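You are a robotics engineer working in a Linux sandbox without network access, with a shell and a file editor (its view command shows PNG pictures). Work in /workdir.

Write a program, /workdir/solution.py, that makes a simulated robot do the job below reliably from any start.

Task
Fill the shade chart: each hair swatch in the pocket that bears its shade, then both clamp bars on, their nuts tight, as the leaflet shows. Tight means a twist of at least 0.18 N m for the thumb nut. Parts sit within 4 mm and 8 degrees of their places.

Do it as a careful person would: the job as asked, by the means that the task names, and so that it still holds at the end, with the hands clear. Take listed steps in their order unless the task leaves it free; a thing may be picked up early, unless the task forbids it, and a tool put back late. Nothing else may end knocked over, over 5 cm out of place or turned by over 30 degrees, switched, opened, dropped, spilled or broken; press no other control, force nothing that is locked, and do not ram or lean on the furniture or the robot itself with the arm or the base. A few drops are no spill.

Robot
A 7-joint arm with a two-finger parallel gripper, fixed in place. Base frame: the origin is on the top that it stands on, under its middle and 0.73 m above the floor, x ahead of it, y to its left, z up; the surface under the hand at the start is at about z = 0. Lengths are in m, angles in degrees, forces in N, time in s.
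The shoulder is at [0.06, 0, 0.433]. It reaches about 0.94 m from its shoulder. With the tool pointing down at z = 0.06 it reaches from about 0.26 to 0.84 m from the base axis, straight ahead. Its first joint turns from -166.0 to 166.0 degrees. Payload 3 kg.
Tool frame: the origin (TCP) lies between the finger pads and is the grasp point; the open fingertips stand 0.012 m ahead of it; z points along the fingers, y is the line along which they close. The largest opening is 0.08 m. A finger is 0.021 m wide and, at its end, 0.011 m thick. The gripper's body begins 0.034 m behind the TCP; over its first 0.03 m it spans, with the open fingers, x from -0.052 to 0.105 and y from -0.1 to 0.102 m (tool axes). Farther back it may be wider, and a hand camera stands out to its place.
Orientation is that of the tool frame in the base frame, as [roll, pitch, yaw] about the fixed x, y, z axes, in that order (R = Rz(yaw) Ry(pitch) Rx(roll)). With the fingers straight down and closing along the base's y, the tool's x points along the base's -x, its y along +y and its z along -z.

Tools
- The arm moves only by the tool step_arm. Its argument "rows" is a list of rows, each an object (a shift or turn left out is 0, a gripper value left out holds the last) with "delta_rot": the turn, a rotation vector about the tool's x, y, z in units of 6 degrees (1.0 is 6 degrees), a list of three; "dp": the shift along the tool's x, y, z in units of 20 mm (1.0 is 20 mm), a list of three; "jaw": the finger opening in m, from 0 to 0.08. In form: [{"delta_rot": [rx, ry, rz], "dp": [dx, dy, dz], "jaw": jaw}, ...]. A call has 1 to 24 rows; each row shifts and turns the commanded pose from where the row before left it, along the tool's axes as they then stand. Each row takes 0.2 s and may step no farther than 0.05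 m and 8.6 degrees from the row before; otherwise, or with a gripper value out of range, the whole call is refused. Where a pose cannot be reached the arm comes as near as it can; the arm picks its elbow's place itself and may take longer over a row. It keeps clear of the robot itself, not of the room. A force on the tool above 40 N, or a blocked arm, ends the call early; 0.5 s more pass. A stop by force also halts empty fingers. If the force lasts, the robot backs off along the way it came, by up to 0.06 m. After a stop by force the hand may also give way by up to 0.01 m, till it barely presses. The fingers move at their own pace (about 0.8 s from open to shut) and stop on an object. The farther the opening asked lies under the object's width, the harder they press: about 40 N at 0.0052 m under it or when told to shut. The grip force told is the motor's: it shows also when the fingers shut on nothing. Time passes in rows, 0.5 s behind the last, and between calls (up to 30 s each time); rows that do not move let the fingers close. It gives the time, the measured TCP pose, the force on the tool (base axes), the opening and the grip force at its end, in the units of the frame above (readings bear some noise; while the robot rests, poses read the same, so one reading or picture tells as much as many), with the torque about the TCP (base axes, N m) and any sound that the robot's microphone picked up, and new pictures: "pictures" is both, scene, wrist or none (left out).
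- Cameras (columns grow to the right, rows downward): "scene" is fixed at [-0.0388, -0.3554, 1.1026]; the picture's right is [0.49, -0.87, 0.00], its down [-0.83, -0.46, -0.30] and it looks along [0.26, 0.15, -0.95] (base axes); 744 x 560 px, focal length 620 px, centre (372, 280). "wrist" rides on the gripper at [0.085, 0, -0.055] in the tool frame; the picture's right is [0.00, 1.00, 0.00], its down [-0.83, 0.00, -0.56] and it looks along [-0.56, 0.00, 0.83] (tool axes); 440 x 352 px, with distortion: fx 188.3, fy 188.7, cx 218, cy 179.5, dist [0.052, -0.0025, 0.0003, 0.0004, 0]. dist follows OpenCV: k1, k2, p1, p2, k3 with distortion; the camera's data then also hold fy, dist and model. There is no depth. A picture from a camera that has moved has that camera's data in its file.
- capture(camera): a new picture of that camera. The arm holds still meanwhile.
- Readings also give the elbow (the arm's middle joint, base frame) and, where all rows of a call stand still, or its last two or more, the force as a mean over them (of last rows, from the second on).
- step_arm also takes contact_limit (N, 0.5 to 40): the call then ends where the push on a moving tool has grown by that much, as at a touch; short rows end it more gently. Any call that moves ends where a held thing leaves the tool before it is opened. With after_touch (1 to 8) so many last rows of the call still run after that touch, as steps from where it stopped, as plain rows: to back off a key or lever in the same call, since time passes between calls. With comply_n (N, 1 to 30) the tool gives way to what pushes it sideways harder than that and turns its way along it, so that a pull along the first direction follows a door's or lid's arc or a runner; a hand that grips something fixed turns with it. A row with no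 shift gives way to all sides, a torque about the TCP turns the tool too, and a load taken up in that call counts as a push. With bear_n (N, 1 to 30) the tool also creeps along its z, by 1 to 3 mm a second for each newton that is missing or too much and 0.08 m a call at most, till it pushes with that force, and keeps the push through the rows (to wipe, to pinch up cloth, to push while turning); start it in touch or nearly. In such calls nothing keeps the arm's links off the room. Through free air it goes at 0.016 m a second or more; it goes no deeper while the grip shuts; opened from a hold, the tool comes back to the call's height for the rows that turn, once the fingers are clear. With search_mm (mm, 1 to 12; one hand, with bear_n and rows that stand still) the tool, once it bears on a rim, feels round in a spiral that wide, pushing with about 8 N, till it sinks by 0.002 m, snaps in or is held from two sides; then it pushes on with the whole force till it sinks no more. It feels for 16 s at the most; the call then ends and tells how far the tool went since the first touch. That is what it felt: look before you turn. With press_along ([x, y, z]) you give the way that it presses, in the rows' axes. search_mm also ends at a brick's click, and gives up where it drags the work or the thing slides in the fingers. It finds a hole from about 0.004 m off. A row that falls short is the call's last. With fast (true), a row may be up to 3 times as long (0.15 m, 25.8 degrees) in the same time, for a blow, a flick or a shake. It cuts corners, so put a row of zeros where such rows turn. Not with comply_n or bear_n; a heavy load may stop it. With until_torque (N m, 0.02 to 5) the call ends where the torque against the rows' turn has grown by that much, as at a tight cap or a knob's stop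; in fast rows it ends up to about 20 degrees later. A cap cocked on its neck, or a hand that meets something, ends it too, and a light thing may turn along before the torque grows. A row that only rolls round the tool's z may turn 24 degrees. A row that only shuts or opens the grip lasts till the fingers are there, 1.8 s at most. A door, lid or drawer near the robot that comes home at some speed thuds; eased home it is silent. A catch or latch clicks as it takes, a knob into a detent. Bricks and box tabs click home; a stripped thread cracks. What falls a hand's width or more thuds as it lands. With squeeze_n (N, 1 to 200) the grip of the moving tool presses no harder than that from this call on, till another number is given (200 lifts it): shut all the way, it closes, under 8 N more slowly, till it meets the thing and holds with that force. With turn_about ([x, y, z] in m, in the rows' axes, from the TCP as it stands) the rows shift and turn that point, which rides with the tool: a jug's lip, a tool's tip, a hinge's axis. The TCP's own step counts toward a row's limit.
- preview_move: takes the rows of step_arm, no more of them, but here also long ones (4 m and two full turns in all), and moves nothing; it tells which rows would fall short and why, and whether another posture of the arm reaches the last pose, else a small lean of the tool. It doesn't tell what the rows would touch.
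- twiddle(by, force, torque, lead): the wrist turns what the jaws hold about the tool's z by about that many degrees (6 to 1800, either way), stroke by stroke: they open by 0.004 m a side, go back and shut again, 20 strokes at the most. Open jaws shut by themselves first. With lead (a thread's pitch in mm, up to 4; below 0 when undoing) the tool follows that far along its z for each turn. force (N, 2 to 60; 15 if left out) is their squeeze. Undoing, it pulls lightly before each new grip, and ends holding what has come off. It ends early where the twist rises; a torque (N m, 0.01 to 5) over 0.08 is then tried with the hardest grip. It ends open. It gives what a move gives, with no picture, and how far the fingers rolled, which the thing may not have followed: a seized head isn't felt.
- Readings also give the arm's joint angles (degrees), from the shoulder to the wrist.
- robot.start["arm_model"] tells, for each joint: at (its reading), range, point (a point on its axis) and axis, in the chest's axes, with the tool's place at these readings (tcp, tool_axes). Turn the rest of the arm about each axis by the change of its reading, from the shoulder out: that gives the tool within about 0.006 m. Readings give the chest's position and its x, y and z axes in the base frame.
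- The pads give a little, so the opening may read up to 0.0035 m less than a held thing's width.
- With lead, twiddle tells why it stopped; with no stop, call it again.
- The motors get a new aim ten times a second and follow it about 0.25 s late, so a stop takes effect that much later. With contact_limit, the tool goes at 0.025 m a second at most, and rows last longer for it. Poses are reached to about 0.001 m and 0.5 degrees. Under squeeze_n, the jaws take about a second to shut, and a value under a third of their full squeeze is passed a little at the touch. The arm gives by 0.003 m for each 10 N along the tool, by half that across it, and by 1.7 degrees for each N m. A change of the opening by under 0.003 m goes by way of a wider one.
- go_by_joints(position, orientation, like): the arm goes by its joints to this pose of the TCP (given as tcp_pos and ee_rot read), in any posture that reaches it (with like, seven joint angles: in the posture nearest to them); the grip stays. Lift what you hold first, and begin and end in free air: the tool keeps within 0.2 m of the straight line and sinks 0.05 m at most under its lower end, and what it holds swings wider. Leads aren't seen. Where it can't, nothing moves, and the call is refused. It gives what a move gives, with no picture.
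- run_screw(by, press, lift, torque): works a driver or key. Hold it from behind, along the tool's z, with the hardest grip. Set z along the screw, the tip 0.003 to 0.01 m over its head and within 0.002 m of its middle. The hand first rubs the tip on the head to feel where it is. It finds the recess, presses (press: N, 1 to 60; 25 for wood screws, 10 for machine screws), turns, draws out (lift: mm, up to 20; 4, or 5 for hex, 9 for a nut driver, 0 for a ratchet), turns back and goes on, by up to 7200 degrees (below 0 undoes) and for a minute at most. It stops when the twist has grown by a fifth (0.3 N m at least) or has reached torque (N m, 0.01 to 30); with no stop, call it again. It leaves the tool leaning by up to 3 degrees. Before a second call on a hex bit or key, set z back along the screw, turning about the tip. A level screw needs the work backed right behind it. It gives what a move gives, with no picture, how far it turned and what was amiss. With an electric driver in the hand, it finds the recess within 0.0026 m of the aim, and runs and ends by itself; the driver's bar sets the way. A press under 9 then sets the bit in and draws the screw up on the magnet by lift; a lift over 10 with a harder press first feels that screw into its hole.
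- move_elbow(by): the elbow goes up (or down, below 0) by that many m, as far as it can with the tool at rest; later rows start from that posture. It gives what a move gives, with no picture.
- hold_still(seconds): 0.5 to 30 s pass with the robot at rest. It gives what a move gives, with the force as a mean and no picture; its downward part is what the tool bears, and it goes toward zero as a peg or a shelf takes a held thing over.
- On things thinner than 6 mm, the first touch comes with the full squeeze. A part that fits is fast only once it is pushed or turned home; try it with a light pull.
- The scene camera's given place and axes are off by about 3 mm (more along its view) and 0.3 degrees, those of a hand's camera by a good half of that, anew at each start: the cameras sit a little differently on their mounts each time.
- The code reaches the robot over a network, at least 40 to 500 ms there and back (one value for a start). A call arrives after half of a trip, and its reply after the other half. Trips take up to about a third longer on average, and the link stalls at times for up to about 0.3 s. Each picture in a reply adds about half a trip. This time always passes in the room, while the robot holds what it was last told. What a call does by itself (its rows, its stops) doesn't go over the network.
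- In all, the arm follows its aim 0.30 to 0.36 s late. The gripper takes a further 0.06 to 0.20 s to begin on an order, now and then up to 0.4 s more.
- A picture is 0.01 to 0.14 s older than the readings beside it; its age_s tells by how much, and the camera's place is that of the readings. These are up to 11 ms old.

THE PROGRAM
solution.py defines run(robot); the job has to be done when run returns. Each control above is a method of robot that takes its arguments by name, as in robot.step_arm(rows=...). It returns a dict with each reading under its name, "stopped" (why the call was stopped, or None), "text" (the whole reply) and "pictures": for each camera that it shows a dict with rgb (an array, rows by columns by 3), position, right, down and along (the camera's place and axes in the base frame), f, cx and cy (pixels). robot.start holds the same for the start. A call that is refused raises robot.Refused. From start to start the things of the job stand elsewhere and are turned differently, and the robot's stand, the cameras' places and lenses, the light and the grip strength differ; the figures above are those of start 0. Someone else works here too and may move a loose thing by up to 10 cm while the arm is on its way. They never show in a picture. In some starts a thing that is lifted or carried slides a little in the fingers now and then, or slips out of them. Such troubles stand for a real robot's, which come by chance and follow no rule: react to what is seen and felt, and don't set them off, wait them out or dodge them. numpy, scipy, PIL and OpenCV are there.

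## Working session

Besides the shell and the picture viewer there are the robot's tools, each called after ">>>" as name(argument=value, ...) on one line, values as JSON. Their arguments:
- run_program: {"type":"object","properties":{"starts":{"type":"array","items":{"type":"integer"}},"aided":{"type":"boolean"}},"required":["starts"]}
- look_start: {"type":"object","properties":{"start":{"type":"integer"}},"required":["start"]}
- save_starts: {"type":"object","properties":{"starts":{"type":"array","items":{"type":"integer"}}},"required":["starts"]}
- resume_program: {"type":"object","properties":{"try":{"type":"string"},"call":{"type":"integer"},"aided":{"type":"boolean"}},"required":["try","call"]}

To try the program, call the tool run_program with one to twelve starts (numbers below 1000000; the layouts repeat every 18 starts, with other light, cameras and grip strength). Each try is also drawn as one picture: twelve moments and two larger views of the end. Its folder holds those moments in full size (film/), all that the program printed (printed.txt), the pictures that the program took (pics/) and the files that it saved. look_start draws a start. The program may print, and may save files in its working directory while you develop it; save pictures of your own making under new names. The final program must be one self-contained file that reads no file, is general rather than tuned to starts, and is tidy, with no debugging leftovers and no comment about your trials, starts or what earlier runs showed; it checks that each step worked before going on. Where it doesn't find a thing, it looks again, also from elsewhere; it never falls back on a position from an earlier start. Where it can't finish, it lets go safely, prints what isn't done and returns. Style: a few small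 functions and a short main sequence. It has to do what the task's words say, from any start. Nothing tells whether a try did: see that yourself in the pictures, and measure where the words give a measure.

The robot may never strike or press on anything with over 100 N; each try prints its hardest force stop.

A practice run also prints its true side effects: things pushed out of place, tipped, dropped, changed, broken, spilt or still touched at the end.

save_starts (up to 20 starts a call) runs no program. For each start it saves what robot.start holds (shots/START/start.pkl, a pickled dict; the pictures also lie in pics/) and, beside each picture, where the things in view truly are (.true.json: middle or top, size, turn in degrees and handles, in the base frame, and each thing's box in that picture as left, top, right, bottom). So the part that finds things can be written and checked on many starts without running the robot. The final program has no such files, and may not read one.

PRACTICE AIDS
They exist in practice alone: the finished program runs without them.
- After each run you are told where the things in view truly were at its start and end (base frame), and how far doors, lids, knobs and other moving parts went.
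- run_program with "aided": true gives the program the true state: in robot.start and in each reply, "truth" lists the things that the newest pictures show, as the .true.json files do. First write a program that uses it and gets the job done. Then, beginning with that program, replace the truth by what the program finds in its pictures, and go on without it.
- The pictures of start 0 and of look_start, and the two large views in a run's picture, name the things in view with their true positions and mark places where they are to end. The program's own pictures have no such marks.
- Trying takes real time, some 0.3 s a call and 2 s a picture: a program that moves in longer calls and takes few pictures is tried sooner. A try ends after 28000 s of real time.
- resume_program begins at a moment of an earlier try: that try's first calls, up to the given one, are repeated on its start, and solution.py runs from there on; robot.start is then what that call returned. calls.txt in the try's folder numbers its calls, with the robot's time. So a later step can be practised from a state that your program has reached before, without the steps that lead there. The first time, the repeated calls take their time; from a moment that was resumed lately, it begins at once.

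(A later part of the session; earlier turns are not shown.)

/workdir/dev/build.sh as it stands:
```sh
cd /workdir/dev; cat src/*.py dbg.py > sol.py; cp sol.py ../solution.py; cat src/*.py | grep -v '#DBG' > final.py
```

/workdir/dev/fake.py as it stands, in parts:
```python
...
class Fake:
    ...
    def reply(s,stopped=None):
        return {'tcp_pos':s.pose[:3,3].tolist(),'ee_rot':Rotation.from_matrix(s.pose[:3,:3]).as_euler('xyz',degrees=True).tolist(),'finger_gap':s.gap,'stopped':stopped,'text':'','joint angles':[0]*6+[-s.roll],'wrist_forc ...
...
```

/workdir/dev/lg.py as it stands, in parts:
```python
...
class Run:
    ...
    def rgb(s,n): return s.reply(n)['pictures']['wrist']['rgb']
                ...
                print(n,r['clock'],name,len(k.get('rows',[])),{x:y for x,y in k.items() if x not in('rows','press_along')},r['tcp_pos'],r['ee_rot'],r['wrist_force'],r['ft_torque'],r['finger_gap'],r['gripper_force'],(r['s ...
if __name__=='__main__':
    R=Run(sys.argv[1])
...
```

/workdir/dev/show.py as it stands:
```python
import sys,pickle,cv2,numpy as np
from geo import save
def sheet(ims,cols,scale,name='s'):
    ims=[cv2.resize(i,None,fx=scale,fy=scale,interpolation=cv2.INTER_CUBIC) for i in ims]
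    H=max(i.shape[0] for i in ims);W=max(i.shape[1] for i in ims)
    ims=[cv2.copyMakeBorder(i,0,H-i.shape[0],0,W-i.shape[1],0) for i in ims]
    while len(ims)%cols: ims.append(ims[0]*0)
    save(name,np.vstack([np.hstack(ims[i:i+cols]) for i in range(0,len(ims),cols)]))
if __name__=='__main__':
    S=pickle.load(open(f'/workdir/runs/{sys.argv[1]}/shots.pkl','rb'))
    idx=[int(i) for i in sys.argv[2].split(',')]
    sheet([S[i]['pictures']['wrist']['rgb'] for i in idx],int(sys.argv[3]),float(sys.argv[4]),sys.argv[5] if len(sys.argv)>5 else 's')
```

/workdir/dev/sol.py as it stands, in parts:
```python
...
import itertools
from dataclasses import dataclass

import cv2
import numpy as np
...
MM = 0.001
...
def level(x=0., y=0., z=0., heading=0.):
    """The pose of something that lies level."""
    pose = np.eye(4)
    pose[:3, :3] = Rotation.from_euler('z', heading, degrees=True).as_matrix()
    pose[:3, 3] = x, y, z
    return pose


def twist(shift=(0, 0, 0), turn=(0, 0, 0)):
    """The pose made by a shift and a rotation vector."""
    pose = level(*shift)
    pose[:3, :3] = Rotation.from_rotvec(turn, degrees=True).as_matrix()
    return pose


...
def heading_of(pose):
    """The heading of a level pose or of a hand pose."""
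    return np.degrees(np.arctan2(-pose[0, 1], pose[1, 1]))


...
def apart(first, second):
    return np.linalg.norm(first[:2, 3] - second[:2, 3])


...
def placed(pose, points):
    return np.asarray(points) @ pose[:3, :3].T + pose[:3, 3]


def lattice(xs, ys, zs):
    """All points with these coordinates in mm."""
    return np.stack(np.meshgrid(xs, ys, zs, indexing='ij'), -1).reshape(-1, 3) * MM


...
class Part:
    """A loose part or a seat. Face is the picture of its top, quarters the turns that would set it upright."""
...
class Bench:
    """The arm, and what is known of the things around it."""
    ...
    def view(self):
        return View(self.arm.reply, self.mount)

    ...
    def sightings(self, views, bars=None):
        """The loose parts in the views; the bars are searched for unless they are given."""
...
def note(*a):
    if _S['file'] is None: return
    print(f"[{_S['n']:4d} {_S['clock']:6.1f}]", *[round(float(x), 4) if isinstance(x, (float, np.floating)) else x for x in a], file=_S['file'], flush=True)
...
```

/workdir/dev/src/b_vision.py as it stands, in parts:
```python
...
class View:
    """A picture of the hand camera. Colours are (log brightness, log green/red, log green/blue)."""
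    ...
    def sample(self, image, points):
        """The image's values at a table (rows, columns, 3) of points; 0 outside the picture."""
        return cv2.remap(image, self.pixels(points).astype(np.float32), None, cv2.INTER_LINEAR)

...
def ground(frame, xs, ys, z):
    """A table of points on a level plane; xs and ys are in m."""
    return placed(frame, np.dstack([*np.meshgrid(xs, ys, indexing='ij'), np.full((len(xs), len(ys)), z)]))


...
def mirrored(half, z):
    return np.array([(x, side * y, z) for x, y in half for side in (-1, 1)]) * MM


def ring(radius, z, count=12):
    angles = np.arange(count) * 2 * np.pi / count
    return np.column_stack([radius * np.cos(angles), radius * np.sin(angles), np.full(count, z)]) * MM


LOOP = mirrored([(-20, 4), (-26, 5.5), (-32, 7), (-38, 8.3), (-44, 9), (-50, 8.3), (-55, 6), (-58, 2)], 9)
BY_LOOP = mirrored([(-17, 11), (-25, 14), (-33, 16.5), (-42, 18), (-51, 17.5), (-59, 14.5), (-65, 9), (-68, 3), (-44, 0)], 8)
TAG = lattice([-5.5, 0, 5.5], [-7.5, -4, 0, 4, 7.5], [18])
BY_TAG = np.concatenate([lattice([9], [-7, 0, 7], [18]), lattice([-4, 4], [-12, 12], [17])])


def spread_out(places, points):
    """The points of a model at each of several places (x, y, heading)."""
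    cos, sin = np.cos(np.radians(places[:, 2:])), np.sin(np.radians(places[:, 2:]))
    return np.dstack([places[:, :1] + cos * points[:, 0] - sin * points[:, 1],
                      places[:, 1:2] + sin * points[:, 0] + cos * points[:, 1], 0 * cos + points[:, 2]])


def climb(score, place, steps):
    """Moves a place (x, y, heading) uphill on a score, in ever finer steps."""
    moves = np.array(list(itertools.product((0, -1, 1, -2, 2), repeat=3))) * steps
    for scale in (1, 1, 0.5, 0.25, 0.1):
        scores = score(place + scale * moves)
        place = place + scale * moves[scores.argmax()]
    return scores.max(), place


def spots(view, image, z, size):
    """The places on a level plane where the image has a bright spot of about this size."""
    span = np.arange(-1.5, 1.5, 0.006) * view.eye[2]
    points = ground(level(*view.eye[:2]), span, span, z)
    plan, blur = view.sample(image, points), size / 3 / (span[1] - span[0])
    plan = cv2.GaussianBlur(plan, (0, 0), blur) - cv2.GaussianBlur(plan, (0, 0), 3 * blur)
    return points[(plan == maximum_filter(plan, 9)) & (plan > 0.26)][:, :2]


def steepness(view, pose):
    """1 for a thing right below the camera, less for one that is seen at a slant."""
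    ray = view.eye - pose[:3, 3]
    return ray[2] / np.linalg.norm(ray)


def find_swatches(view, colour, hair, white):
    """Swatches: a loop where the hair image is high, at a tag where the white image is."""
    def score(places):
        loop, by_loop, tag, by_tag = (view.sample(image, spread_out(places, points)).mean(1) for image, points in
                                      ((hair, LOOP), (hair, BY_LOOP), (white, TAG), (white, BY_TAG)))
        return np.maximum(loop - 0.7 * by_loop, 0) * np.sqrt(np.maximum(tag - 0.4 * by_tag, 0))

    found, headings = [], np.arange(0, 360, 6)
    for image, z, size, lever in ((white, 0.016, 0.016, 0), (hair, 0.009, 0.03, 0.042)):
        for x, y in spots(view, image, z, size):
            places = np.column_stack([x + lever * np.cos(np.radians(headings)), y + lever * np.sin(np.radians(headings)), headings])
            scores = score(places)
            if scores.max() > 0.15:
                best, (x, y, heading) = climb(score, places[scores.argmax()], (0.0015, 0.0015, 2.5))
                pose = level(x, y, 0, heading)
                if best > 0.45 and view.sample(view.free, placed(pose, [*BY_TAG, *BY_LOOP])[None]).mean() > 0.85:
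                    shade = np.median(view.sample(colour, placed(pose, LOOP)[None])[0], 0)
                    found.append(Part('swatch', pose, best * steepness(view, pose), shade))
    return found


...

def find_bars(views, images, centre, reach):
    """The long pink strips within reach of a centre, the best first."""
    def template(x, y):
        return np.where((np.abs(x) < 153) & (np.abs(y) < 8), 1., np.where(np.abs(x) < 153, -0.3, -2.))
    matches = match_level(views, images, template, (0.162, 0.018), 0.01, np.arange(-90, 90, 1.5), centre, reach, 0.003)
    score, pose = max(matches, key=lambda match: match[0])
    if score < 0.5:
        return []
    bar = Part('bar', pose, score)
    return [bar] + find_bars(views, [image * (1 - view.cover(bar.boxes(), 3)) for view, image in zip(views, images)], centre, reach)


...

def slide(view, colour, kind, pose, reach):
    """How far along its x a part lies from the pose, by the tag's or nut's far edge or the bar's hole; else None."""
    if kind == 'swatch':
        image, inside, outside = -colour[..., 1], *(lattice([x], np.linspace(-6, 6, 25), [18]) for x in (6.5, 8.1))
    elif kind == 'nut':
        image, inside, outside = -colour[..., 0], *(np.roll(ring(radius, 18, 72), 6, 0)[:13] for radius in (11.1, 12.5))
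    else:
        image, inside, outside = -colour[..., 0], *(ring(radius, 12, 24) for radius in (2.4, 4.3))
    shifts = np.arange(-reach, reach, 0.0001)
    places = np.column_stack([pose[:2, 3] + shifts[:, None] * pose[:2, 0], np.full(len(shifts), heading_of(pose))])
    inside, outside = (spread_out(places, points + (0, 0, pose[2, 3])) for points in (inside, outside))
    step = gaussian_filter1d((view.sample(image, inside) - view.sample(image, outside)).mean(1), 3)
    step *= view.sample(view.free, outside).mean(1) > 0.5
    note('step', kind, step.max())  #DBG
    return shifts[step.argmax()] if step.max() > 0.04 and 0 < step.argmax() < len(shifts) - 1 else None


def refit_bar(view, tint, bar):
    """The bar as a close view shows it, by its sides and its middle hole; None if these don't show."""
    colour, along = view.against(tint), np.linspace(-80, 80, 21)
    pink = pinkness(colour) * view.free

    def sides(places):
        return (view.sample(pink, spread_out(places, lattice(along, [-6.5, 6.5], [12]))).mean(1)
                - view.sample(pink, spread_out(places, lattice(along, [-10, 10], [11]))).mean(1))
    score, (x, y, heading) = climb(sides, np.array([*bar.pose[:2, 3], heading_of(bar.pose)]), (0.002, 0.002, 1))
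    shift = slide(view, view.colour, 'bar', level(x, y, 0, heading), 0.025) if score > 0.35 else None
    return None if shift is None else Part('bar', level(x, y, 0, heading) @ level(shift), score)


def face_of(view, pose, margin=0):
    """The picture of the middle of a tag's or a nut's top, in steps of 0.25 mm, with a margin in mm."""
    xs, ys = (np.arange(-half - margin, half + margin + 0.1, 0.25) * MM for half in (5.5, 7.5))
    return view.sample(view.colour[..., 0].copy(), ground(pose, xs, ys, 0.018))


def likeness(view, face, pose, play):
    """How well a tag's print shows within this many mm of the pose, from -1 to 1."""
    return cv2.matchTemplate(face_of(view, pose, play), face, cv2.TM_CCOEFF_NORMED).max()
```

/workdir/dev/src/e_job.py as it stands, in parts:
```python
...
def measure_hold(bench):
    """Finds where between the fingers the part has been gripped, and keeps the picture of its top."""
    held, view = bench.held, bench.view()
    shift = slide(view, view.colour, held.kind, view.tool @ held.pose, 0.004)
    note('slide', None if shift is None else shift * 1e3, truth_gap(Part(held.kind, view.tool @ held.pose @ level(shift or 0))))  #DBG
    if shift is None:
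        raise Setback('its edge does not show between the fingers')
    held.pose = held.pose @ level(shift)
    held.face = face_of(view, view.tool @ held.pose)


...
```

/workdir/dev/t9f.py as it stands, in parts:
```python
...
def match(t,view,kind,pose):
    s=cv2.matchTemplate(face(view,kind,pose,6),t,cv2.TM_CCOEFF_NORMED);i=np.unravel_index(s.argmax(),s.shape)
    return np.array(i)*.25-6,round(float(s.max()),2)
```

>>> run_program(starts=[0,3,4,9], aided=true)

```text
start 0: the program ran to its end; ended at 569 s after 202 calls; force stops 0; side effects: none; picture: runs/019_start0/film.png
truly, at the start (base frame, m): black hair swatch middle [0.376, 0.142, 0.009], turned -85.0 degrees; brown hair swatch middle [0.427, -0.365, 0.009], turned -110.0 degrees; gold hair swatch middle [0.24, 0.251, 0.009], turned -122.0 degrees; cream hair swatch middle [0.117, -0.306, 0.009], turned -91.0 degrees; grey hair swatch middle [0.285, -0.54, 0.009], turned -79.0 degrees; orange hair swatch middle [0.4, 0.227, 0.009], turned -93.0 degrees; red hair swatch middle [0.064, -0.451, 0.009], turned -108.0 degrees; purple hair swatch middle [0.253, -0.359, 0.009], turned -81.0 degrees; blue hair swatch middle [0.437, 0.305, 0.009], turned -97.0 degrees; green hair swatch middle [0.2, -0.418, 0.009], turned -119.0 degrees; clamp bar middle [0.35, 0.107, 0.006], turned -3.0 degrees; clamp bar middle [0.279, -0.31, 0.006], turned -10.0 degrees; thumb nut middle [0.5, 0.17, 0.009], turned -96.0 degrees; thumb nut middle [0.353, -0.465, 0.009], turned -70.0 degrees; leaflet middle [0.593, -0.145, 0.133], turned -100.0 degrees
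truly, at the end (base frame, m): black hair swatch middle [0.376, 0.142, 0.009], turned -85.0 degrees; brown hair swatch middle [0.427, -0.365, 0.009], turned -110.0 degrees; cream hair swatch middle [0.117, -0.306, 0.009], turned -91.0 degrees; grey hair swatch middle [0.285, -0.54, 0.009], turned -79.0 degrees; orange hair swatch middle [0.4, 0.227, 0.009], turned -93.0 degrees; red hair swatch middle [0.064, -0.451, 0.009], turned -108.0 degrees; pink hair swatch middle [0.184, 0.13, 0.009], turned -80.0 degrees; purple hair swatch middle [0.253, -0.359, 0.009], turned -81.0 degrees; green hair swatch middle [0.2, -0.418, 0.009], turned -119.0 degrees; clamp bar middle [0.359, -0.103, 0.035], turned -100.0 degrees; clamp bar middle [0.256, -0.084, 0.035], turned -100.0 degrees; thumb nut middle [0.36, -0.103, 0.05], turned 144.0 degrees; thumb nut middle [0.257, -0.084, 0.05], turned -53.0 degrees; leaflet middle [0.593, -0.145, 0.133], turned -100.0 degrees

start 3: the program ran to its end; ended at 592 s after 234 calls; force stops 0; side effects: none; picture: runs/019_start3/film.png
truly, at the start (base frame, m): black hair swatch middle [0.452, 0.093, 0.009], turned -98.0 degrees; brown hair swatch middle [0.386, -0.397, 0.009], turned -84.0 degrees; cream hair swatch middle [0.088, -0.269, 0.009], turned -70.0 degrees; grey hair swatch middle [0.253, -0.521, 0.009], turned -65.0 degrees; orange hair swatch middle [0.47, 0.225, 0.009], turned -109.0 degrees; red hair swatch middle [0.086, -0.425, 0.009], turned -87.0 degrees; purple hair swatch middle [0.194, -0.33, 0.009], turned -137.0 degrees; blue hair swatch middle [0.431, 0.333, 0.009], turned -87.0 degrees; green hair swatch middle [0.189, -0.42, 0.009], turned -98.0 degrees; clamp bar middle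 [0.263, 0.125, 0.006], turned -1.0 degrees; clamp bar middle [0.279, -0.31, 0.006], turned -10.0 degrees; thumb nut middle [0.495, 0.147, 0.009], turned -71.0 degrees; thumb nut middle [0.483, -0.413, 0.009], turned -112.0 degrees; leaflet middle [0.593, -0.145, 0.133], turned -100.0 degrees
truly, at the end (base frame, m): black hair swatch middle [0.452, 0.093, 0.009], turned -98.0 degrees; brown hair swatch middle [0.386, -0.397, 0.009], turned -84.0 degrees; cream hair swatch middle [0.088, -0.269, 0.009], turned -70.0 degrees; grey hair swatch middle [0.253, -0.521, 0.009], turned -65.0 degrees; orange hair swatch middle [0.47, 0.225, 0.009], turned -109.0 degrees; red hair swatch middle [0.086, -0.425, 0.009], turned -87.0 degrees; purple hair swatch middle [0.194, -0.33, 0.009], turned -138.0 degrees; blue hair swatch middle [0.431, 0.333, 0.009], turned -87.0 degrees; green hair swatch middle [0.189, -0.42, 0.009], turned -98.0 degrees; clamp bar middle [0.257, -0.083, 0.035], turned 80.0 degrees; clamp bar middle [0.359, -0.103, 0.035], turned -100.0 degrees; thumb nut middle [0.36, -0.103, 0.05], turned 166.0 degrees; thumb nut middle [0.257, -0.084, 0.05], turned -56.0 degrees; leaflet middle [0.593, -0.145, 0.133], turned -100.0 degrees
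far bar: the arm did not get there: stopped in row 9: the held thing left the tool; the commanded pose is now the measured one

start 4: the program ran to its end; ended at 271 s after 115 calls; force stops 0; side effects: none; picture: runs/019_start4/film.png
truly, at the start (base frame, m): black hair swatch middle [0.432, 0.143, 0.009], turned -117.0 degrees; brown hair swatch middle [0.328, -0.355, 0.009], turned -77.0 degrees; cream hair swatch middle [0.128, -0.262, 0.009], turned -83.0 degrees; grey hair swatch middle [0.331, -0.538, 0.009], turned -69.0 degrees; orange hair swatch middle [0.489, 0.168, 0.009], turned -118.0 degrees; red hair swatch middle [0.235, -0.508, 0.009], turned -93.0 degrees; pink hair swatch middle [0.308, 0.149, 0.009], turned -100.0 degrees; purple hair swatch middle [0.287, -0.446, 0.009], turned -101.0 degrees; blue hair swatch middle [0.409, 0.248, 0.009], turned -134.0 degrees; green hair swatch middle [0.17, -0.411, 0.009], turned -57.0 degrees; clamp bar middle [0.307, 0.111, 0.006], turned -18.0 degrees; clamp bar middle [0.28, -0.31, 0.006], turned -10.0 degrees; thumb nut middle [0.484, 0.096, 0.009], turned -139.0 degrees; thumb nut middle [0.423, -0.403, 0.009], turned -113.0 degrees; leaflet middle [0.593, -0.145, 0.133], turned -100.0 degrees
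truly, at the end (base frame, m): black hair swatch middle [0.432, 0.143, 0.009], turned -117.0 degrees; brown hair swatch middle [0.328, -0.355, 0.009], turned -77.0 degrees; cream hair swatch middle [0.128, -0.262, 0.009], turned -83.0 degrees; grey hair swatch middle [0.331, -0.538, 0.009], turned -69.0 degrees; orange hair swatch middle [0.489, 0.168, 0.009], turned -118.0 degrees; red hair swatch middle [0.235, -0.508, 0.009], turned -93.0 degrees; pink hair swatch middle [0.308, 0.149, 0.009], turned -100.0 degrees; purple hair swatch middle [0.287, -0.446, 0.009], turned -101.0 degrees; blue hair swatch middle [0.409, 0.248, 0.009], turned -134.0 degrees; green hair swatch middle [0.071, -0.406, 0.007], turned 155.0 degrees; clamp bar middle [0.307, 0.111, 0.006], turned -18.0 degrees; clamp bar middle [0.28, -0.31, 0.006], turned -10.0 degrees; thumb nut middle [0.484, 0.096, 0.009], turned -139.0 degrees; thumb nut middle [0.195, -0.429, 0.009], turned 41.0 degrees

start 9: the program ran to its end; ended at 194 s after 83 calls; force stops 0; side effects: none; picture: runs/019_start9/film.png
truly, at the start (base frame, m): black hair swatch middle [0.437, 0.239, 0.009], turned -112.0 degrees; brown hair swatch middle [0.379, -0.318, 0.009], turned -114.0 degrees; gold hair swatch middle [0.206, 0.327, 0.009], turned -88.0 degrees; cream hair swatch middle [0.165, -0.186, 0.009], turned -123.0 degrees; grey hair swatch middle [0.295, -0.466, 0.009], turned -104.0 degrees; orange hair swatch middle [0.485, 0.28, 0.009], turned -121.0 degrees; red hair swatch middle [0.175, -0.445, 0.009], turned -123.0 degrees; pink hair swatch middle [0.282, 0.169, 0.009], turned -104.0 degrees; purple hair swatch middle [0.247, -0.314, 0.009], turned -124.0 degrees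; blue hair swatch middle [0.454, 0.375, 0.009], turned -117.0 degrees; teal hair swatch middle [0.136, 0.372, 0.009], turned -79.0 degrees; green hair swatch middle [0.129, -0.317, 0.009], turned -119.0 degrees; clamp bar middle [0.344, 0.182, 0.006], turned -18.0 degrees; clamp bar middle [0.28, -0.239, 0.006], turned -10.0 degrees; thumb nut middle [0.549, 0.228, 0.009], turned -81.0 degrees; thumb nut middle [0.462, -0.341, 0.009], turned -95.0 degrees
truly, at the end (base frame, m): black hair swatch middle [0.437, 0.239, 0.009], turned -112.0 degrees; brown hair swatch middle [0.379, -0.318, 0.009], turned -114.0 degrees; gold hair swatch middle [0.206, 0.327, 0.009], turned -88.0 degrees; grey hair swatch middle [0.295, -0.466, 0.009], turned -104.0 degrees; orange hair swatch middle [0.485, 0.28, 0.009], turned -121.0 degrees; red hair swatch middle [0.175, -0.445, 0.009], turned -123.0 degrees; pink hair swatch middle [0.282, 0.169, 0.009], turned -104.0 degrees; purple hair swatch middle [0.225, -0.389, 0.009], turned -133.0 degrees; blue hair swatch middle [0.454, 0.375, 0.009], turned -117.0 degrees; teal hair swatch middle [0.136, 0.372, 0.009], turned -79.0 degrees; clamp bar middle [0.344, 0.182, 0.006], turned -18.0 degrees; clamp bar middle [0.28, -0.239, 0.006], turned -10.0 degrees; thumb nut middle [0.549, 0.228, 0.009], turned -81.0 degrees; thumb nut middle [0.462, -0.341, 0.009], turned -95.0 degrees; leaflet middle [0.593, -0.075, 0.133], turned -100.0 degrees
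back (most recent call last):
  File "solution.py", line 1266, in run
    try: _run(_Spy(robot))
         ~~~~^^^^^^^^^^^^^
  File "solution.py", line 1219, in run
    grip, pose = choose_grip(bench, part, anywhere(ROLLING[kind]))
    ^^^^^^^^^^
TypeError: cannot unpack non-iterable NoneType object
```

```bash
cd /workdir/runs; for s in 0 3; do echo "#### $s"; grep -E 'lowered|felt|SETB|SOUND|slide' 019_start$s/log.txt | cut -c1-120; grep -E 'stopped |shut| step [-0-9]' 019_start$s/log.txt | grep -v SETB| cut -c14-100;  grep -E 'turned|rest' 019_start$s/log.txt | tail -9 | cut -c14-100; done; grep -E 'rolled|SETB|gripped' 019_start[49]/log.txt | cut -c1-220
```

```text
#### 0
[  33   74.4] slide 0.4 ('clamp bar', array([0.2, 0.6]), np.float64(-0.4))
[  37   85.5] lowered [-0.13 -0.21 -0.7 ] [1.0, 1.4, 4.7]
[  48  105.8] slide -0.4 ('clamp bar', array([0.3, 0.5]), np.float64(-0.4))
[  53  119.4] lowered [-0.11 -0.12  0.2 ] [0.7, -0.4, 0.4]
[  65  145.2] slide 0.2 ('thumb nut', array([ 0.5, -0.6]), np.float64(156.1))
[  70  157.3] lowered [-0.05  0.2   5.6 ] [-0.6, 0.3, 1.6]
[ 142  350.9] slide -0.2 ('thumb nut', array([-0.9,  0. ]), np.float64(10.1))
[ 147  362.0] lowered [0.07 0.19 5.9 ] [0.3, 0.9, 1.0]
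 stopped 65.4 0.0 [-0.8, -0.9, -0.1] [-0.01, 0.05, -0.04] 0.025 8.5 stopped in row 4: t
 shut 71.3 0.2 [1.4, -0.6, 1.0] [0.14, -0.06, 0.04] 0.0247 40.3 
 step 68.8 0.7 [-0.5, -2.8, 1.9] [-0.05, 0.1, 0.13] 0.0247 40.3 
 step 65.6 0.5 [1.0, -0.4, -0.3] [0.01, -0.29, 0.06] 0.0247 40.4 
 step 62.5 0.4 [3.4, -1.8, 1.1] [-0.03, 0.05, 0.17] 0.0243 40.1 
 step 59.8 0.7 [1.9, 1.0, 3.8] [0.1, 0.39, 0.13] 0.0243 39.9 
 step 56.8 0.7 [3.1, 2.3, 4.5] [0.08, 0.31, 0.12] 0.0242 39.9 
 step 53.9 0.8 [4.8, 1.3, -0.2] [-0.09, -0.3, 0.21] 0.0242 40.3 
 step 50.8 0.7 [4.9, 0.3, 5.6] [0.18, 0.34, 0.22] 0.0244 40.0 
 step 48.0 0.9 [4.5, -2.1, 5.2] [0.31, 0.27, 0.26] 0.0244 39.9 
 step 45.0 0.9 [4.7, 0.3, 5.3] [0.33, 0.31, 0.35] 0.0246 39.8 
 step 42.3 1.2 [4.0, 0.2, 1.1] [0.21, 0.33, 0.35] 0.0246 40.4 
 step 39.0 0.9 [3.6, -0.2, 4.8] [0.37, 0.2, 0.45] 0.0246 40.0 
 step 36.2 1.1 [4.4, 1.7, 0.7] [-0.09, -0.09, 0.55] 0.0247 39.8 
 step 33.4 1.3 [4.3, -0.6, 5.2] [0.13, -0.04, 0.55] 0.0247 40.1 
 step 30.5 1.4 [4.2, 1.4, 0.6] [-0.26, -0.04, 0.51] 0.0245 39.8 
 step 27.4 1.3 [2.8, -0.5, 1.6] [0.28, 0.1, 0.6] 0.0245 40.3 
 step 24.5 1.4 [3.8, -3.7, -0.5] [-0.3, -0.03, 0.57] 0.0249 40.0 
 step 21.6 1.5 [1.9, 0.7, 1.4] [0.38, 0.01, 0.45] 0.025 40.1 
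 step 18.1 1.0 [0.0, -2.1, 1.8] [-0.12, 0.01, 0.52] 0.0254 39.9 
 step 15.3 1.2 [1.6, 0.1, -0.6] [-0.31, -0.02, 0.39] 0.0257 40.0 
 step 12.1 1.0 [0.0, 1.2, 2.2] [0.22, 0.03, 0.38] 0.0258 40.2 
 step 9.2 1.1 [-0.4, -2.2, 2.6] [0.09, 0.0, 0.35] 0.0259 39.9 
 step 6.1 1.0 [2.3, -0.4, -0.3] [-0.16, 0.01, 0.31] 0.0259 39.8 
 step 2.9 0.8 [-0.2, -0.2, 0.1] [0.14, -0.01, 0.28] 0.0258 39.9 
 step -0.1 0.8 [-0.3, -0.6, 2.0] [0.29, 0.04, 0.09] 0.0253 39.9 
 step -3.5 0.4 [0.2, -2.1, 2.1] [-0.1, 0.02, 0.17] 0.0251 40.0 
 step -6.6 0.3 [0.1, 1.1, 0.1] [0.21, 0.01, 0.1] 0.0246 39.6 
 step -9.3 0.6 [0.8, 1.5, 0.5] [-0.05, 0.0, 0.06] 0.0245 39.6 
 step -12.2 0.7 [-1.2, -3.1, 2.2] [0.01, 0.05, 0.31] 0.0243 40.7 
 step -14.7 1.2 [0.4, -5.0, 0.7] [-0.4, 0.14, 0.44] 0.0243 39.5 
 turned -68.3 -0.2 [2.5, 2.5, -1.1] [0.02, -0.08, 0.01] 0.0257 11.4 
 turned -68.0 0.1 [4.4, -2.5, 0.7] [0.05, 0.04, 0.07] 0.0247 10.9 
 turned -68.1 0.0 [2.5, -0.2, 0.6] [-0.04, 0.02, 0.06] 0.0258 12.4 
 turned -68.2 -0.1 [1.5, 4.4, -0.3] [-0.04, 0.04, -0.11] 0.0249 13.9 
 turned -68.0 0.1 [1.8, 1.3, 1.1] [0.07, -0.1, 0.05] 0.0255 11.7 
 turned -68.1 -0.0 [3.1, 1.7, 0.7] [0.07, -0.05, 0.05] 0.0253 11.3 
 turned -68.1 0.0 [3.2, 1.3, 1.2] [0.04, -0.06, 0.03] 0.0251 10.9 
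 turned -68.2 -0.1 [1.2, 1.2, 1.6] [0.02, -0.06, -0.01] 0.0258 10.9 
 turned -68.1 -0.0 [0.7, -0.1, -1.1] [0.04, -0.02, 0.03] 0.0258 11.3 
#### 3
[  33   64.0] slide 1.3 ('clamp bar', array([-0.7,  0.3]), np.float64(-0.6))
[  35   66.8] SETBACK far bar the arm did not get there: stopped in row 9: the held thing left the tool; the commanded p
[  56  106.4] slide -1.5 ('clamp bar', array([-0.6, -0. ]), np.float64(0.5))
[  61  117.3] lowered [-0.12  0.02  0.8 ] [0.4, 1.5, -1.3]
[  72  135.0] slide -0.9 ('clamp bar', array([0.3, 0.5]), np.float64(-0.6))
[  77  146.4] lowered [-0.22  1.65 21.7 ] [-0.3, 0.0, -0.7]
[  78  152.4] felt [-0.28  0.32 -0.9 ] stopped in row 4: it sank and bears again, or is held from t
[  90  170.9] slide -0.8 ('thumb nut', array([ 0.1, -0.2]), np.float64(146.1))
[  96  183.7] lowered [-0.12  0.09  5.8 ] [-0.4, 0.1, 0.8]
[ 167  377.2] slide -0.3 ('thumb nut', array([0.2, 0.1]), np.float64(8.5))
[ 174  392.1] lowered [ 0.36 -0.26  5.9 ] [0.0, 0.3, 1.2]
 felt [-0.28  0.32 -0.9 ] stopped in row 4: it sank and bears again, or is held from t
 stopped -107.1 0.0 [1.1, -1.2, -1.2] [-0.03, -0.02, -0.12] 0.0251 9.7 stopped in row 2
 shut 71.5 0.4 [-0.4, 0.7, 3.5] [0.04, 0.1, -0.02] 0.0247 16.8 
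 step 69.1 1.0 [-0.7, -0.1, 2.4] [-0.01, 0.15, 0.12] 0.0247 16.5 
 step 65.8 0.7 [-0.7, 0.2, 4.0] [0.08, 0.1, 0.22] 0.0247 16.7 
 step 63.0 0.9 [0.0, 0.3, 4.0] [0.13, 0.07, 0.22] 0.025 17.0 
 step 60.1 1.0 [1.0, -0.3, 0.3] [-0.11, -0.16, 0.18] 0.025 16.6 
 step 57.1 1.0 [-1.0, 1.5, 0.7] [0.05, 0.11, 0.29] 0.025 17.6 
 step 54.3 1.2 [0.0, 0.2, 0.7] [0.12, 0.08, 0.32] 0.025 16.9 
 step 51.2 1.1 [0.5, 0.7, 0.0] [-0.04, -0.05, 0.37] 0.0251 17.5 
 step 47.9 0.8 [0.2, -0.1, -3.8] [-0.05, 0.0, 0.11] 0.0255 18.6 
 step 45.1 1.0 [1.6, 2.4, -0.9] [0.02, 0.02, 0.23] 0.0254 20.2 
 step 42.2 1.1 [1.6, -0.5, -1.3] [-0.05, -0.03, 0.26] 0.0255 20.6 
 step 38.9 0.8 [-0.9, 1.1, -1.7] [0.01, -0.01, 0.21] 0.0261 21.9 
 step 36.2 1.1 [-2.2, 1.5, 0.5] [0.1, 0.06, 0.19] 0.026 22.0 
 step 32.6 0.5 [0.0, 0.5, -0.4] [-0.12, -0.07, 0.01] 0.026 22.3 
 step 29.9 0.8 [-0.6, 0.3, 3.2] [0.02, 0.0, 0.15] 0.026 22.9 
 step 27.0 0.9 [-2.1, 1.6, 1.1] [-0.04, 0.01, 0.1] 0.026 21.5 
 step 24.1 1.0 [-2.2, 2.4, 4.0] [-0.01, 0.01, 0.09] 0.0257 21.0 
 step 20.6 0.5 [-1.2, 1.4, 3.6] [0.03, 0.03, 0.05] 0.0255 19.4 
 step 17.5 0.4 [-2.5, 2.3, 1.0] [-0.08, -0.04, 0.01] 0.025 18.2 
 step 14.7 0.6 [-2.7, 1.8, -0.4] [0.01, 0.02, 0.11] 0.0249 17.7 
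 step 11.6 0.5 [-0.5, -1.1, 0.0] [-0.26, -0.14, -0.03] 0.0243 20.8 
 step 9.1 1.0 [2.0, 1.8, -0.4] [-0.21, 0.03, 0.28] 0.0243 20.9 
 step 6.1 1.0 [-1.0, -2.8, 0.7] [-0.2, 0.07, 0.22] 0.0249 21.2 
 step 3.2 1.1 [0.4, -0.3, -0.5] [-0.22, 0.03, 0.27] 0.0251 22.8 
 step -0.2 0.7 [3.6, 0.3, -0.2] [-0.05, -0.01, 0.2] 0.0252 22.1 
 step -2.9 1.0 [-0.6, -0.3, 3.8] [0.0, 0.02, 0.31] 0.0256 22.5 
 step -6.2 0.7 [-0.3, -3.2, -0.3] [-0.15, 0.05, 0.05] 0.0257 21.6 
 step -8.9 1.0 [1.0, -0.6, 0.5] [0.12, -0.05, 0.2] 0.0258 22.3 
 step -11.8 1.1 [0.3, -0.5, 3.8] [-0.02, 0.03, 0.22] 0.0261 22.8 
 step -14.9 1.0 [-0.2, -0.5, 0.3] [-0.03, 0.03, 0.16] 0.0261 22.6 
   rest -68.1 -0.0 [1.7, 1.4, 8.4] [0.06, -0.02, -0.15] 0.0254 21.8 
 turned -68.2 -0.1 [1.9, 0.0, -1.0] [0.0, -0.02, 0.03] 0.0255 18.7 
   rest -68.4 -0.3 [3.0, 0.0, 0.7] [0.01, -0.1, -0.07] 0.0254 18.5 
 turned -68.2 -0.1 [2.5, 3.4, 0.4] [-0.03, -0.06, -0.05] 0.0254 21.1 
   rest -68.3 -0.2 [2.3, 1.6, 0.3] [0.04, -0.09, -0.07] 0.0253 20.9 
 turned -68.3 -0.3 [-0.6, 0.9, 0.5] [-0.04, 0.05, -0.04] 0.0254 19.4 
   rest -68.4 -0.4 [0.5, 2.7, 1.9] [-0.02, 0.1, -0.05] 0.0254 19.6 
 turned -68.3 -0.2 [-1.0, 1.6, 0.8] [-0.06, 0.14, -0.03] 0.0255 18.0 
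   rest -68.4 -0.3 [-1.1, 2.3, 0.4] [0.05, -0.04, -0.11] 0.0255 18.3 
019_start4/log.txt:[  34   77.2] gripped 0.0688
019_start4/log.txt:[  42   97.0] rolled 0 [ 0.17 -0.41] -75.0 [('green hair swatch', [0.161, -0.385, 0.013], 106.0, 90)]
019_start4/log.txt:[  48  107.8] gripped 0.0696
019_start4/log.txt:[  55  125.8] rolled 1 [ 0.16 -0.39] -75.0 [('green hair swatch', [0.152, -0.36, 0.007], 0.0, 174)]
019_start4/log.txt:[  60  136.1] gripped 0.0001
019_start4/log.txt:[  61  138.3] SETBACK the fingers closed to 0 mm
019_start4/log.txt:[  71  158.7] gripped 0.0247
019_start4/log.txt:[  79  193.2] rolled 0 [ 0.2  -0.43] -162.0 [('thumb nut', [0.199, -0.429, 0.013], 106.0, 89)]
019_start4/log.txt:[  85  202.2] gripped 0.0246
019_start4/log.txt:[  91  219.1] rolled 1 [ 0.2  -0.43] -162.0 [('thumb nut', [0.186, -0.434, 0.009], 176.0, 180)]
019_start4/log.txt:[  97  228.4] gripped 0.0241
019_start4/log.txt:[ 103  244.5] rolled 2 [ 0.2  -0.43] -162.0 [('thumb nut', [0.194, -0.43, 0.013], 107.0, 89)]
019_start4/log.txt:[ 109  253.9] gripped 0.0243
019_start4/log.txt:[ 115  270.7] rolled 3 [ 0.2  -0.43] -162.0 [('thumb nut', [0.195, -0.429, 0.009], 41.0, 0)]
019_start9/log.txt:[  36   73.3] gripped 0.0683
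019_start9/log.txt:[  42   98.3] rolled 0 [ 0.26 -0.4 ] -33.0 [('purple hair swatch', [0.241, -0.383, 0.013], -33.0, 90)]
019_start9/log.txt:[  48  109.4] gripped 0.0695
019_start9/log.txt:[  55  129.6] rolled 1 [ 0.24 -0.41] -36.0 [('purple hair swatch', [0.222, -0.393, 0.007], 52.0, 174)]
019_start9/log.txt:[  61  140.3] gripped 0.0689
019_start9/log.txt:[  68  159.1] rolled 2 [ 0.24 -0.41] -36.0 [('purple hair swatch', [0.223, -0.395, 0.013], 144.0, 90)]
019_start9/log.txt:[  73  168.9] gripped 0.0692
019_start9/log.txt:[  80  188.6] rolled 3 [ 0.24 -0.41] -36.0 [('purple hair swatch', [0.225, -0.389, 0.009], -133.0, 0)]
```

```bash
cd /workdir/dev; python - <<'E'
from lg import *
A=Run('019_start4');B=Run('019_start9')
print(list(A.files),list(B.files))
f=lambda R,n:R.rgb(max(k for k in R.files if k<=n))[70:270,130:310]
sheet([f(A,42),f(A,55),f(B,42),f(B,55),f(B,68),f(B,80),f(A,79),f(A,91),f(A,103),f(A,115)],5,1.9,'s1')
E
```

```text
[3, 5, 7, 9, 11, 13, 15, 17, 20, 22, 24, 26, 28, 34, 41, 48, 54, 60, 64, 71, 78, 85, 91, 97, 103, 109, 115] [3, 5, 7, 9, 11, 13, 15, 17, 20, 23, 25, 27, 30, 36, 42, 48, 54, 61, 67, 73, 79, 82]
```

View /workdir/dev/s1.png

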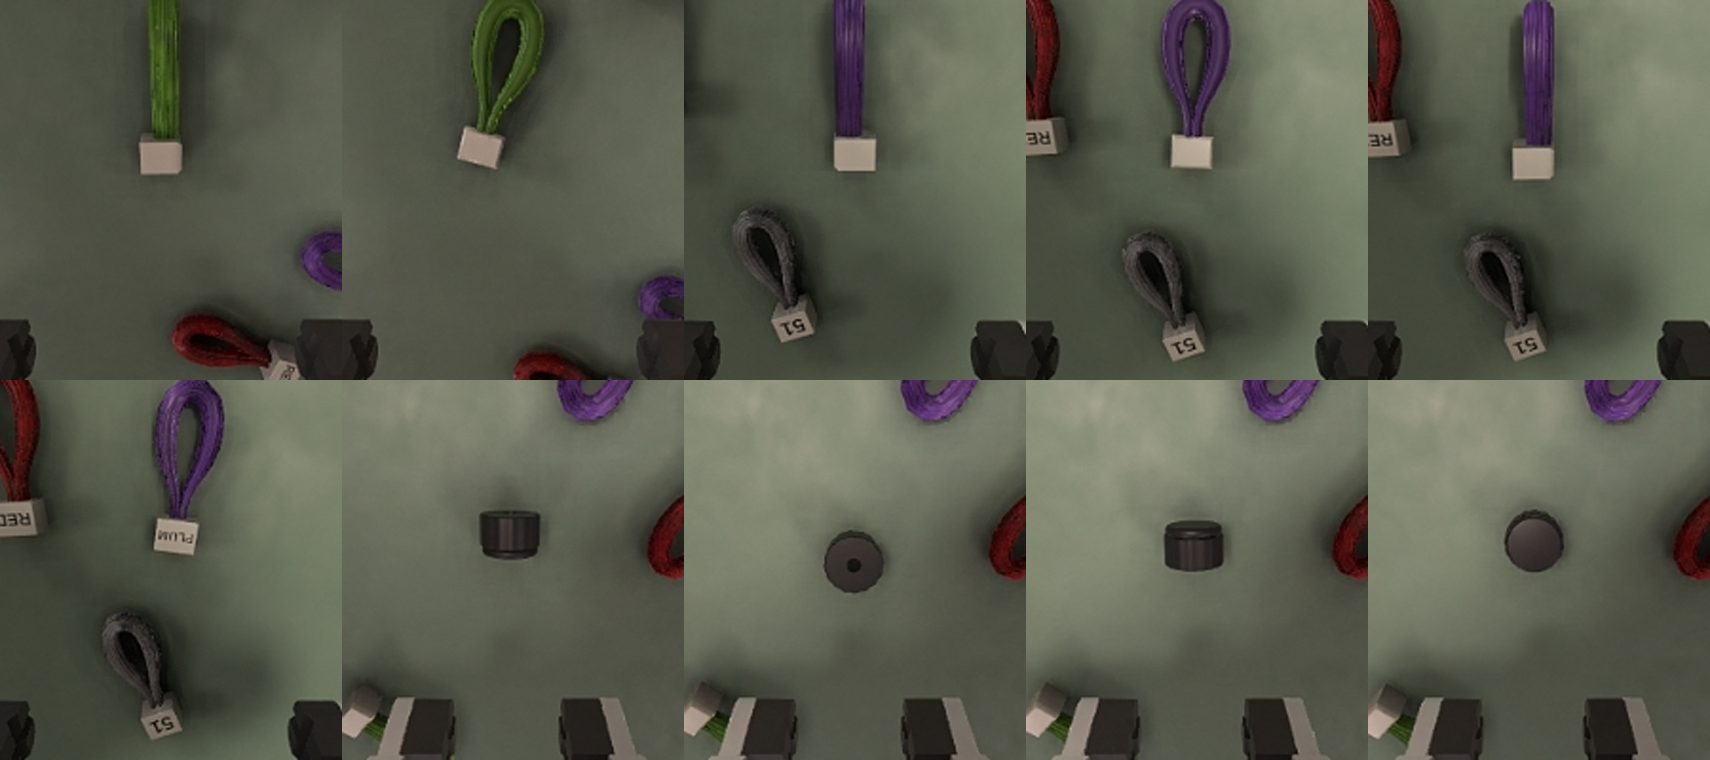

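```bash
cd /workdir/dev; python - <<'E'
s=open('src/b_vision.py').read()
i=s.index('LOOP = mirrored');j=s.index('def spread_out')
s=s[:i]+'''LOOP = mirrored([(-20, 4), (-26, 5.5), (-32, 7), (-38, 8.3), (-44, 9), (-50, 8.3), (-55, 6), (-58, 2)], 9)
BY_LOOP = mirrored([(-17, 11), (-25, 14), (-33, 16.5), (-42, 18), (-51, 17.5), (-59, 14.5), (-65, 9), (-68, 3), (-44, 0)], 8)
EDGEWISE = mirrored([(x, 2.5) for x in range(-16, -60, -6)], 20)
BY_EDGEWISE = mirrored([*((x, 12) for x in range(-17, -66, -8)), (-69, 3)], 13)
TAG = lattice([-5.5, 0, 5.5], [-7.5, -4, 0, 4, 7.5], [18])
BY_TAG = np.concatenate([lattice([9], [-7, 0, 7], [18]), lattice([-4, 4], [-12, 12], [17])])
NUT = np.concatenate([ring(5, 18), ring(10, 18), ring(11, 9)])
BY_NUT = ring(15.5, 16, 24)
TIPPED = lattice([-7, 0, 7], [-11, -5, 5, 11], [14])
BY_TIPPED = mirrored([(-12, 2), (-12, 6), (-5, 16), (5, 16), (12, 6), (12, 2)], 24)


'''+s[j:]
i=s.index('def climb');j=s.index('def spots')
s=s[:i]+'''def climb(score, places, steps):
    """Moves the best of the places (x, y, heading) uphill on a score, in ever finer steps; gives its score and pose."""
    moves = np.array(list(itertools.product((0, -1, 1, -2, 2), repeat=3))) * steps
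    for scale in (1, 1, 0.5, 0.25, 0.1):
        places = places[score(places).argmax()] + scale * moves
    scores = score(places)
    x, y, heading = places[scores.argmax()]
    return scores.max(), level(x, y, 0, heading)


'''+s[j:]
i=s.index('def find_swatches');j=s.index('def find_bars')
s=s[:i]+'''def face_of(view, pose, margin=0):
    """The picture of a tag's top in steps of 0.25 mm, with a margin in mm."""
    xs, ys = (np.arange(-half - margin, half + margin + 0.1, 0.25) * MM for half in (5.5, 7.5))
    return view.sample(view.colour, ground(pose, xs, ys, 0.018))[..., 0].copy()


def likeness(view, face, pose, play):
    """How well a tag's print shows within this many mm of the pose, from -1 to 1."""
    return cv2.matchTemplate(face_of(view, pose, play), face, cv2.TM_CCOEFF_NORMED).max()


def ink(view, pose):
    """How much darker than its surroundings the print on a tag's top is."""
    face = face_of(view, pose, -1)
    return np.percentile(cv2.morphologyEx(face, cv2.MORPH_BLACKHAT, np.ones((19, 19))), 90)


def find_swatches(view, colour, hair, white):
    """Swatches: a loop where the hair image is high, lying flat or edgewise at a tag where the white image is."""
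    def score(shape, places):
        loop, by_loop, tag, by_tag = (view.sample(image, spread_out(places, points)).mean(1) for image, points in
                                      zip((hair, hair, white, white), (*shape, TAG, BY_TAG)))
        return np.maximum(loop - 0.7 * by_loop, 0) * np.sqrt(np.maximum(tag - 0.4 * by_tag, 0))

    headings, steps = np.arange(0, 360, 6), (0.0015, 0.0015, 2.5)
    ways = np.column_stack([np.cos(np.radians(headings)), np.sin(np.radians(headings))])
    for spot in (*spots(view, white, 0.016, 0.016)[:, None] + 0 * ways, *spots(view, hair, 0.009, 0.03)[:, None] + 0.042 * ways):
        places = np.column_stack([spot, headings])
        for loop, by_loop, quarters in ((LOOP, BY_LOOP, 2), (EDGEWISE, BY_EDGEWISE, 1)):
            if score((loop, by_loop), places).max() > 0.15:
                best, pose = climb(partial(score, (loop, by_loop)), places, steps)
                printed = ink(view, pose) > 0.1
                shown = view.sample(view.free, placed(pose, [*BY_TAG, *BY_LOOP])[None]).mean() > 0.85
                if shown and (best > 0.45 if loop is LOOP else best > 0.6 and not printed):
                    shade = np.median(view.sample(colour, placed(pose, loop)[None])[0], 0)
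                    yield Part('swatch', pose, best * steepness(view, pose), shade, quarters=0 if printed else quarters)


def find_nuts(view, grey):
    """Nuts: round patches of the grey image, with a hole if they are upside down, or square ones if they are tipped."""
    def score(inside, outline, places):
        around = spread_out(places, outline)
        around[..., 2] *= ((around[..., :2] - places[:, None, :2]) * (view.eye[:2] - places[:, None, :2])).sum(2) < 0
        return view.sample(grey, spread_out(places, inside)).mean(1) - view.sample(grey, around).mean(1)

    for x, y in spots(view, grey, 0.012, 0.024):
        places = np.array([(x, y, heading) for heading in range(0, 180, 10)])
        standing, pose = climb(partial(score, NUT, BY_NUT), places[:1], (0.0015, 0.0015, 0))
        tipped, tipped_pose = climb(partial(score, TIPPED, BY_TIPPED), places, (0.0015, 0.0015, 4))
        hole, rim = (view.sample(view.colour, placed(pose, ring(radius, 18))[None])[..., 0].mean() for radius in (1.5, 6))
        note('nut', standing, tipped, rim - hole)  #DBG
        if max(standing, tipped) > 0.6 and view.sample(view.free, placed(pose, BY_NUT)[None]).min() > 0.99:
            best, pose, quarters = (tipped, tipped_pose, 1) if tipped > standing else (standing, pose, 2 * (rim - hole > 0.25))
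            yield Part('nut', pose, best * steepness(view, pose), quarters=quarters)


'''+s[j:]
s=s.replace('''    score, (x, y, heading) = climb(sides, np.array([*bar.pose[:2, 3], heading_of(bar.pose)]), (0.002, 0.002, 1))
    shift = slide(view, view.colour, 'bar', level(x, y, 0, heading), 0.025) if score > 0.35 else None
    return None if shift is None else Part('bar', level(x, y, 0, heading) @ level(shift), score)''','''    score, pose = climb(sides, np.array([[*bar.pose[:2, 3], heading_of(bar.pose)]]), (0.002, 0.002, 1))
    shift = slide(view, 'bar', pose, 0.025) if score > 0.35 else None
    return None if shift is None else Part('bar', pose @ level(shift), score)''')
s=s.replace("def slide(view, colour, kind, pose, reach):","def slide(view, kind, pose, reach):").replace("= -colour[..., 1], *","= -view.colour[..., 1], *").replace("= -colour[..., 0], *","= -view.colour[..., 0], *")
s=s.replace("    note('step', kind, step.max())  #DBG\n","")
i=s.rindex('def face_of');s=s[:i].rstrip()+'\n'
open('src/b_vision.py','w').write(s)
s=open('src/a_model.py').read().replace("from dataclasses import dataclass\n","from dataclasses import dataclass\nfrom functools import partial\n");open('src/a_model.py','w').write(s)
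s=open('src/e_job.py').read().replace("slide(view, view.colour, held.kind","slide(view, held.kind");open('src/e_job.py','w').write(s)
E
sh build.sh; cat > t19.py <<'E'
from sol import *
import sol,glob,re
from lg import Run
from fake import Fake
def bench_of(R):
    b=Bench(Fake());b.tint,b.mount,b.board,b.leaflet,b.chart=[R.bench[k] for k in ('tint','mount','board','leaflet','chart')];return b
if __name__=='__main__':
  N=[];sol.note=lambda *a:N.append(np.round(a[1:],2).tolist())
  for name,ns in (('019_start4',(41,54,78,91,103,115)),('019_start9',(42,54,67,79))):
    R=Run(name);b=bench_of(R)
    for n in ns:
        v=View(R.reply(n),b.mount);N.clear();c=(v.tool@twist((0,0,0)))[:2,3]
        p=min(b.sightings([v],[]),key=lambda p:apart(p.pose,v.tool))
        print(n,p.kind,p.quarters,round(float(p.score),2),p.pose[:2,3]*1e3,round(heading_of(p.pose)),'ink %.3f'%ink(v,p.pose),p.colour,N[:] if p.kind=='nut' else '')
  I=[];U=[]
  for d in sorted(glob.glob('/workdir/runs/01[579]_*')):
    R=Run(d);b=bench_of(R)
    for l in open(d+'/log.txt'):
        m=re.match(r'\[\s*(\d+).*seen (swatch|nut) \[ *(\S+) +(\S+) *\]',l)
        if not m: continue
        n=max(k for k in R.files if k<=int(m[1]));v=View(R.reply(n),b.mount);P=level(float(m[3])*MM,float(m[4])*MM);N.clear()
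        p=min(b.sightings([v],[]),key=lambda p:apart(p.pose,P))
        if p.kind!=m[2] or p.quarters or apart(p.pose,P)>.003: print('ODD',d[14:],n,m[2],p.kind,p.quarters,apart(p.pose,P),ink(v,p.pose))
        if m[2]=='swatch': I.append(ink(v,p.pose))
        else: U.append(max(N))
  print(np.sort(I));print(np.array(U).T)
E
python t19.py
```

```text
41 swatch 1 0.99 [ 168.64 -412.15] -76 ink 0.012 [-0.1   0.24  0.82] 
54 swatch 2 0.99 [ 152.1  -387.01] -90 ink 0.010 [-0.05  0.2   0.68] 
78 nut 1 0.9 [ 198.51 -429.5 ] 18 ink 0.315 None [[0.4099999964237213, 0.38999998569488525, -0.019999999552965164], [0.8299999833106995, 0.9200000166893005, -0.20999999344348907], [0.5699999928474426, 0.7099999785423279, 0.27000001072883606]]
91 nut 2 0.97 [ 185.45 -433.75] 0 ink 0.476 None [[0.41999998688697815, 0.38999998569488525, 0.07000000029802322], [0.38999998569488525, 0.5, -0.6299999952316284], [1.0, 0.9300000071525574, 0.8399999737739563], [0.5400000214576721, 0.7699999809265137, 0.029999999329447746]]
103 nut 1 0.91 [ 192.62 -430.95] 19 ink 0.128 None [[0.4099999964237213, 0.3700000047683716, 0.10999999940395355], [0.46000000834465027, 0.5699999928474426, -0.05000000074505806], [0.8399999737739563, 0.9300000071525574, -0.12999999523162842], [0.5600000023841858, 0.7900000214576721, -0.3799999952316284]]
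115 nut 0 0.98 [ 194.45 -429.38] 0 ink 0.040 None [[0.41999998688697815, 0.3700000047683716, 0.11999999731779099], [1.0, 0.8399999737739563, 0.0], [0.5899999737739563, 0.8100000023841858, 0.2800000011920929]]
42 swatch 1 0.99 [ 264.52 -398.4 ] -30 ink 0.007 [-0.25 -0.55 -0.84] 
54 swatch 2 0.98 [ 242.73 -409.45] -36 ink 0.008 [-0.22 -0.44 -0.69] 
67 swatch 1 0.98 [ 245.12 -411.69] -37 ink 0.009 [-0.22 -0.55 -0.85] 
79 swatch 0 0.98 [ 245.02 -407.49] -43 ink 0.313 [-0.21 -0.51 -0.81] Traceback (most recent call last):
  File "/workdir/dev/t19.py", line 17, in <module>
    R=Run(d);b=bench_of(R)
               ~~~~~~~~^^^
  File "/workdir/dev/t19.py", line 6, in bench_of
    b=Bench(Fake());b.tint,b.mount,b.board,b.leaflet,b.chart=[R.bench[k] for k in ('tint','mount','board','leaflet','chart')];return b
                                                              ~~~~~~~^^^
KeyError: 'chart'
```

```bash
cd /workdir/dev; python - <<'E'
s=open('src/b_vision.py').read()
s=s.replace("if max(standing, tipped) > 0.6 and","if standing > 0.6 and")
s=s.replace("TIPPED = lattice([-7, 0, 7], [-11, -5, 5, 11], [14])","TIPPED = lattice([-7.5, 7.5], [-12, -8, 8, 12], [14])")
s=s.replace("BY_TIPPED = mirrored([(-12, 2), (-12, 6), (-5, 16), (5, 16), (12, 6), (12, 2)], 24)","BY_TIPPED = mirrored([(-11, 1), (-11, 4), (0, 16), (11, 4), (11, 1)], 24)")
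s=s.replace("note('nut', standing, tipped, rim - hole)","note('nut', float(standing), float(tipped), float(rim - hole), float(ink(view, pose)))")
open('src/b_vision.py','w').write(s)
s=open('t19.py').read().replace("b.leaflet,b.chart=","b.leaflet=").replace(",'leaflet','chart')",",'leaflet')").replace("N[:] if","max(N) if")
open('t19.py','w').write(s)
E
sh build.sh; python t19.py
```

```text
41 swatch 1 0.99 [ 168.64 -412.15] -76 ink 0.012 [-0.1   0.24  0.82] 
54 swatch 2 0.99 [ 152.1  -387.01] -90 ink 0.010 [-0.05  0.2   0.68] 
78 nut 0 0.82 [ 197.91 -429.95] 0 ink 0.321 None [0.83, 0.7, -0.21, 0.32]
91 nut 2 0.97 [ 185.45 -433.75] 0 ink 0.476 None [1.0, 0.7, 0.84, 0.48]
103 nut 0 0.83 [ 191.94 -431.25] 0 ink 0.141 None [0.84, 0.72, -0.13, 0.14]
115 nut 0 0.98 [ 194.45 -429.38] 0 ink 0.040 None [1.0, 0.54, 0.0, 0.04]
42 swatch 1 0.99 [ 264.52 -398.4 ] -30 ink 0.007 [-0.25 -0.55 -0.84] 
54 swatch 2 0.98 [ 242.73 -409.45] -36 ink 0.008 [-0.22 -0.44 -0.69] 
67 swatch 1 0.98 [ 245.12 -411.69] -37 ink 0.009 [-0.22 -0.55 -0.85] 
79 swatch 0 0.98 [ 245.02 -407.49] -43 ink 0.313 [-0.21 -0.51 -0.81] Traceback (most recent call last):
  File "/workdir/dev/t19.py", line 22, in <module>
    p=min(b.sightings([v],[]),key=lambda p:apart(p.pose,P))
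ValueError: min() iterable argument is empty
```

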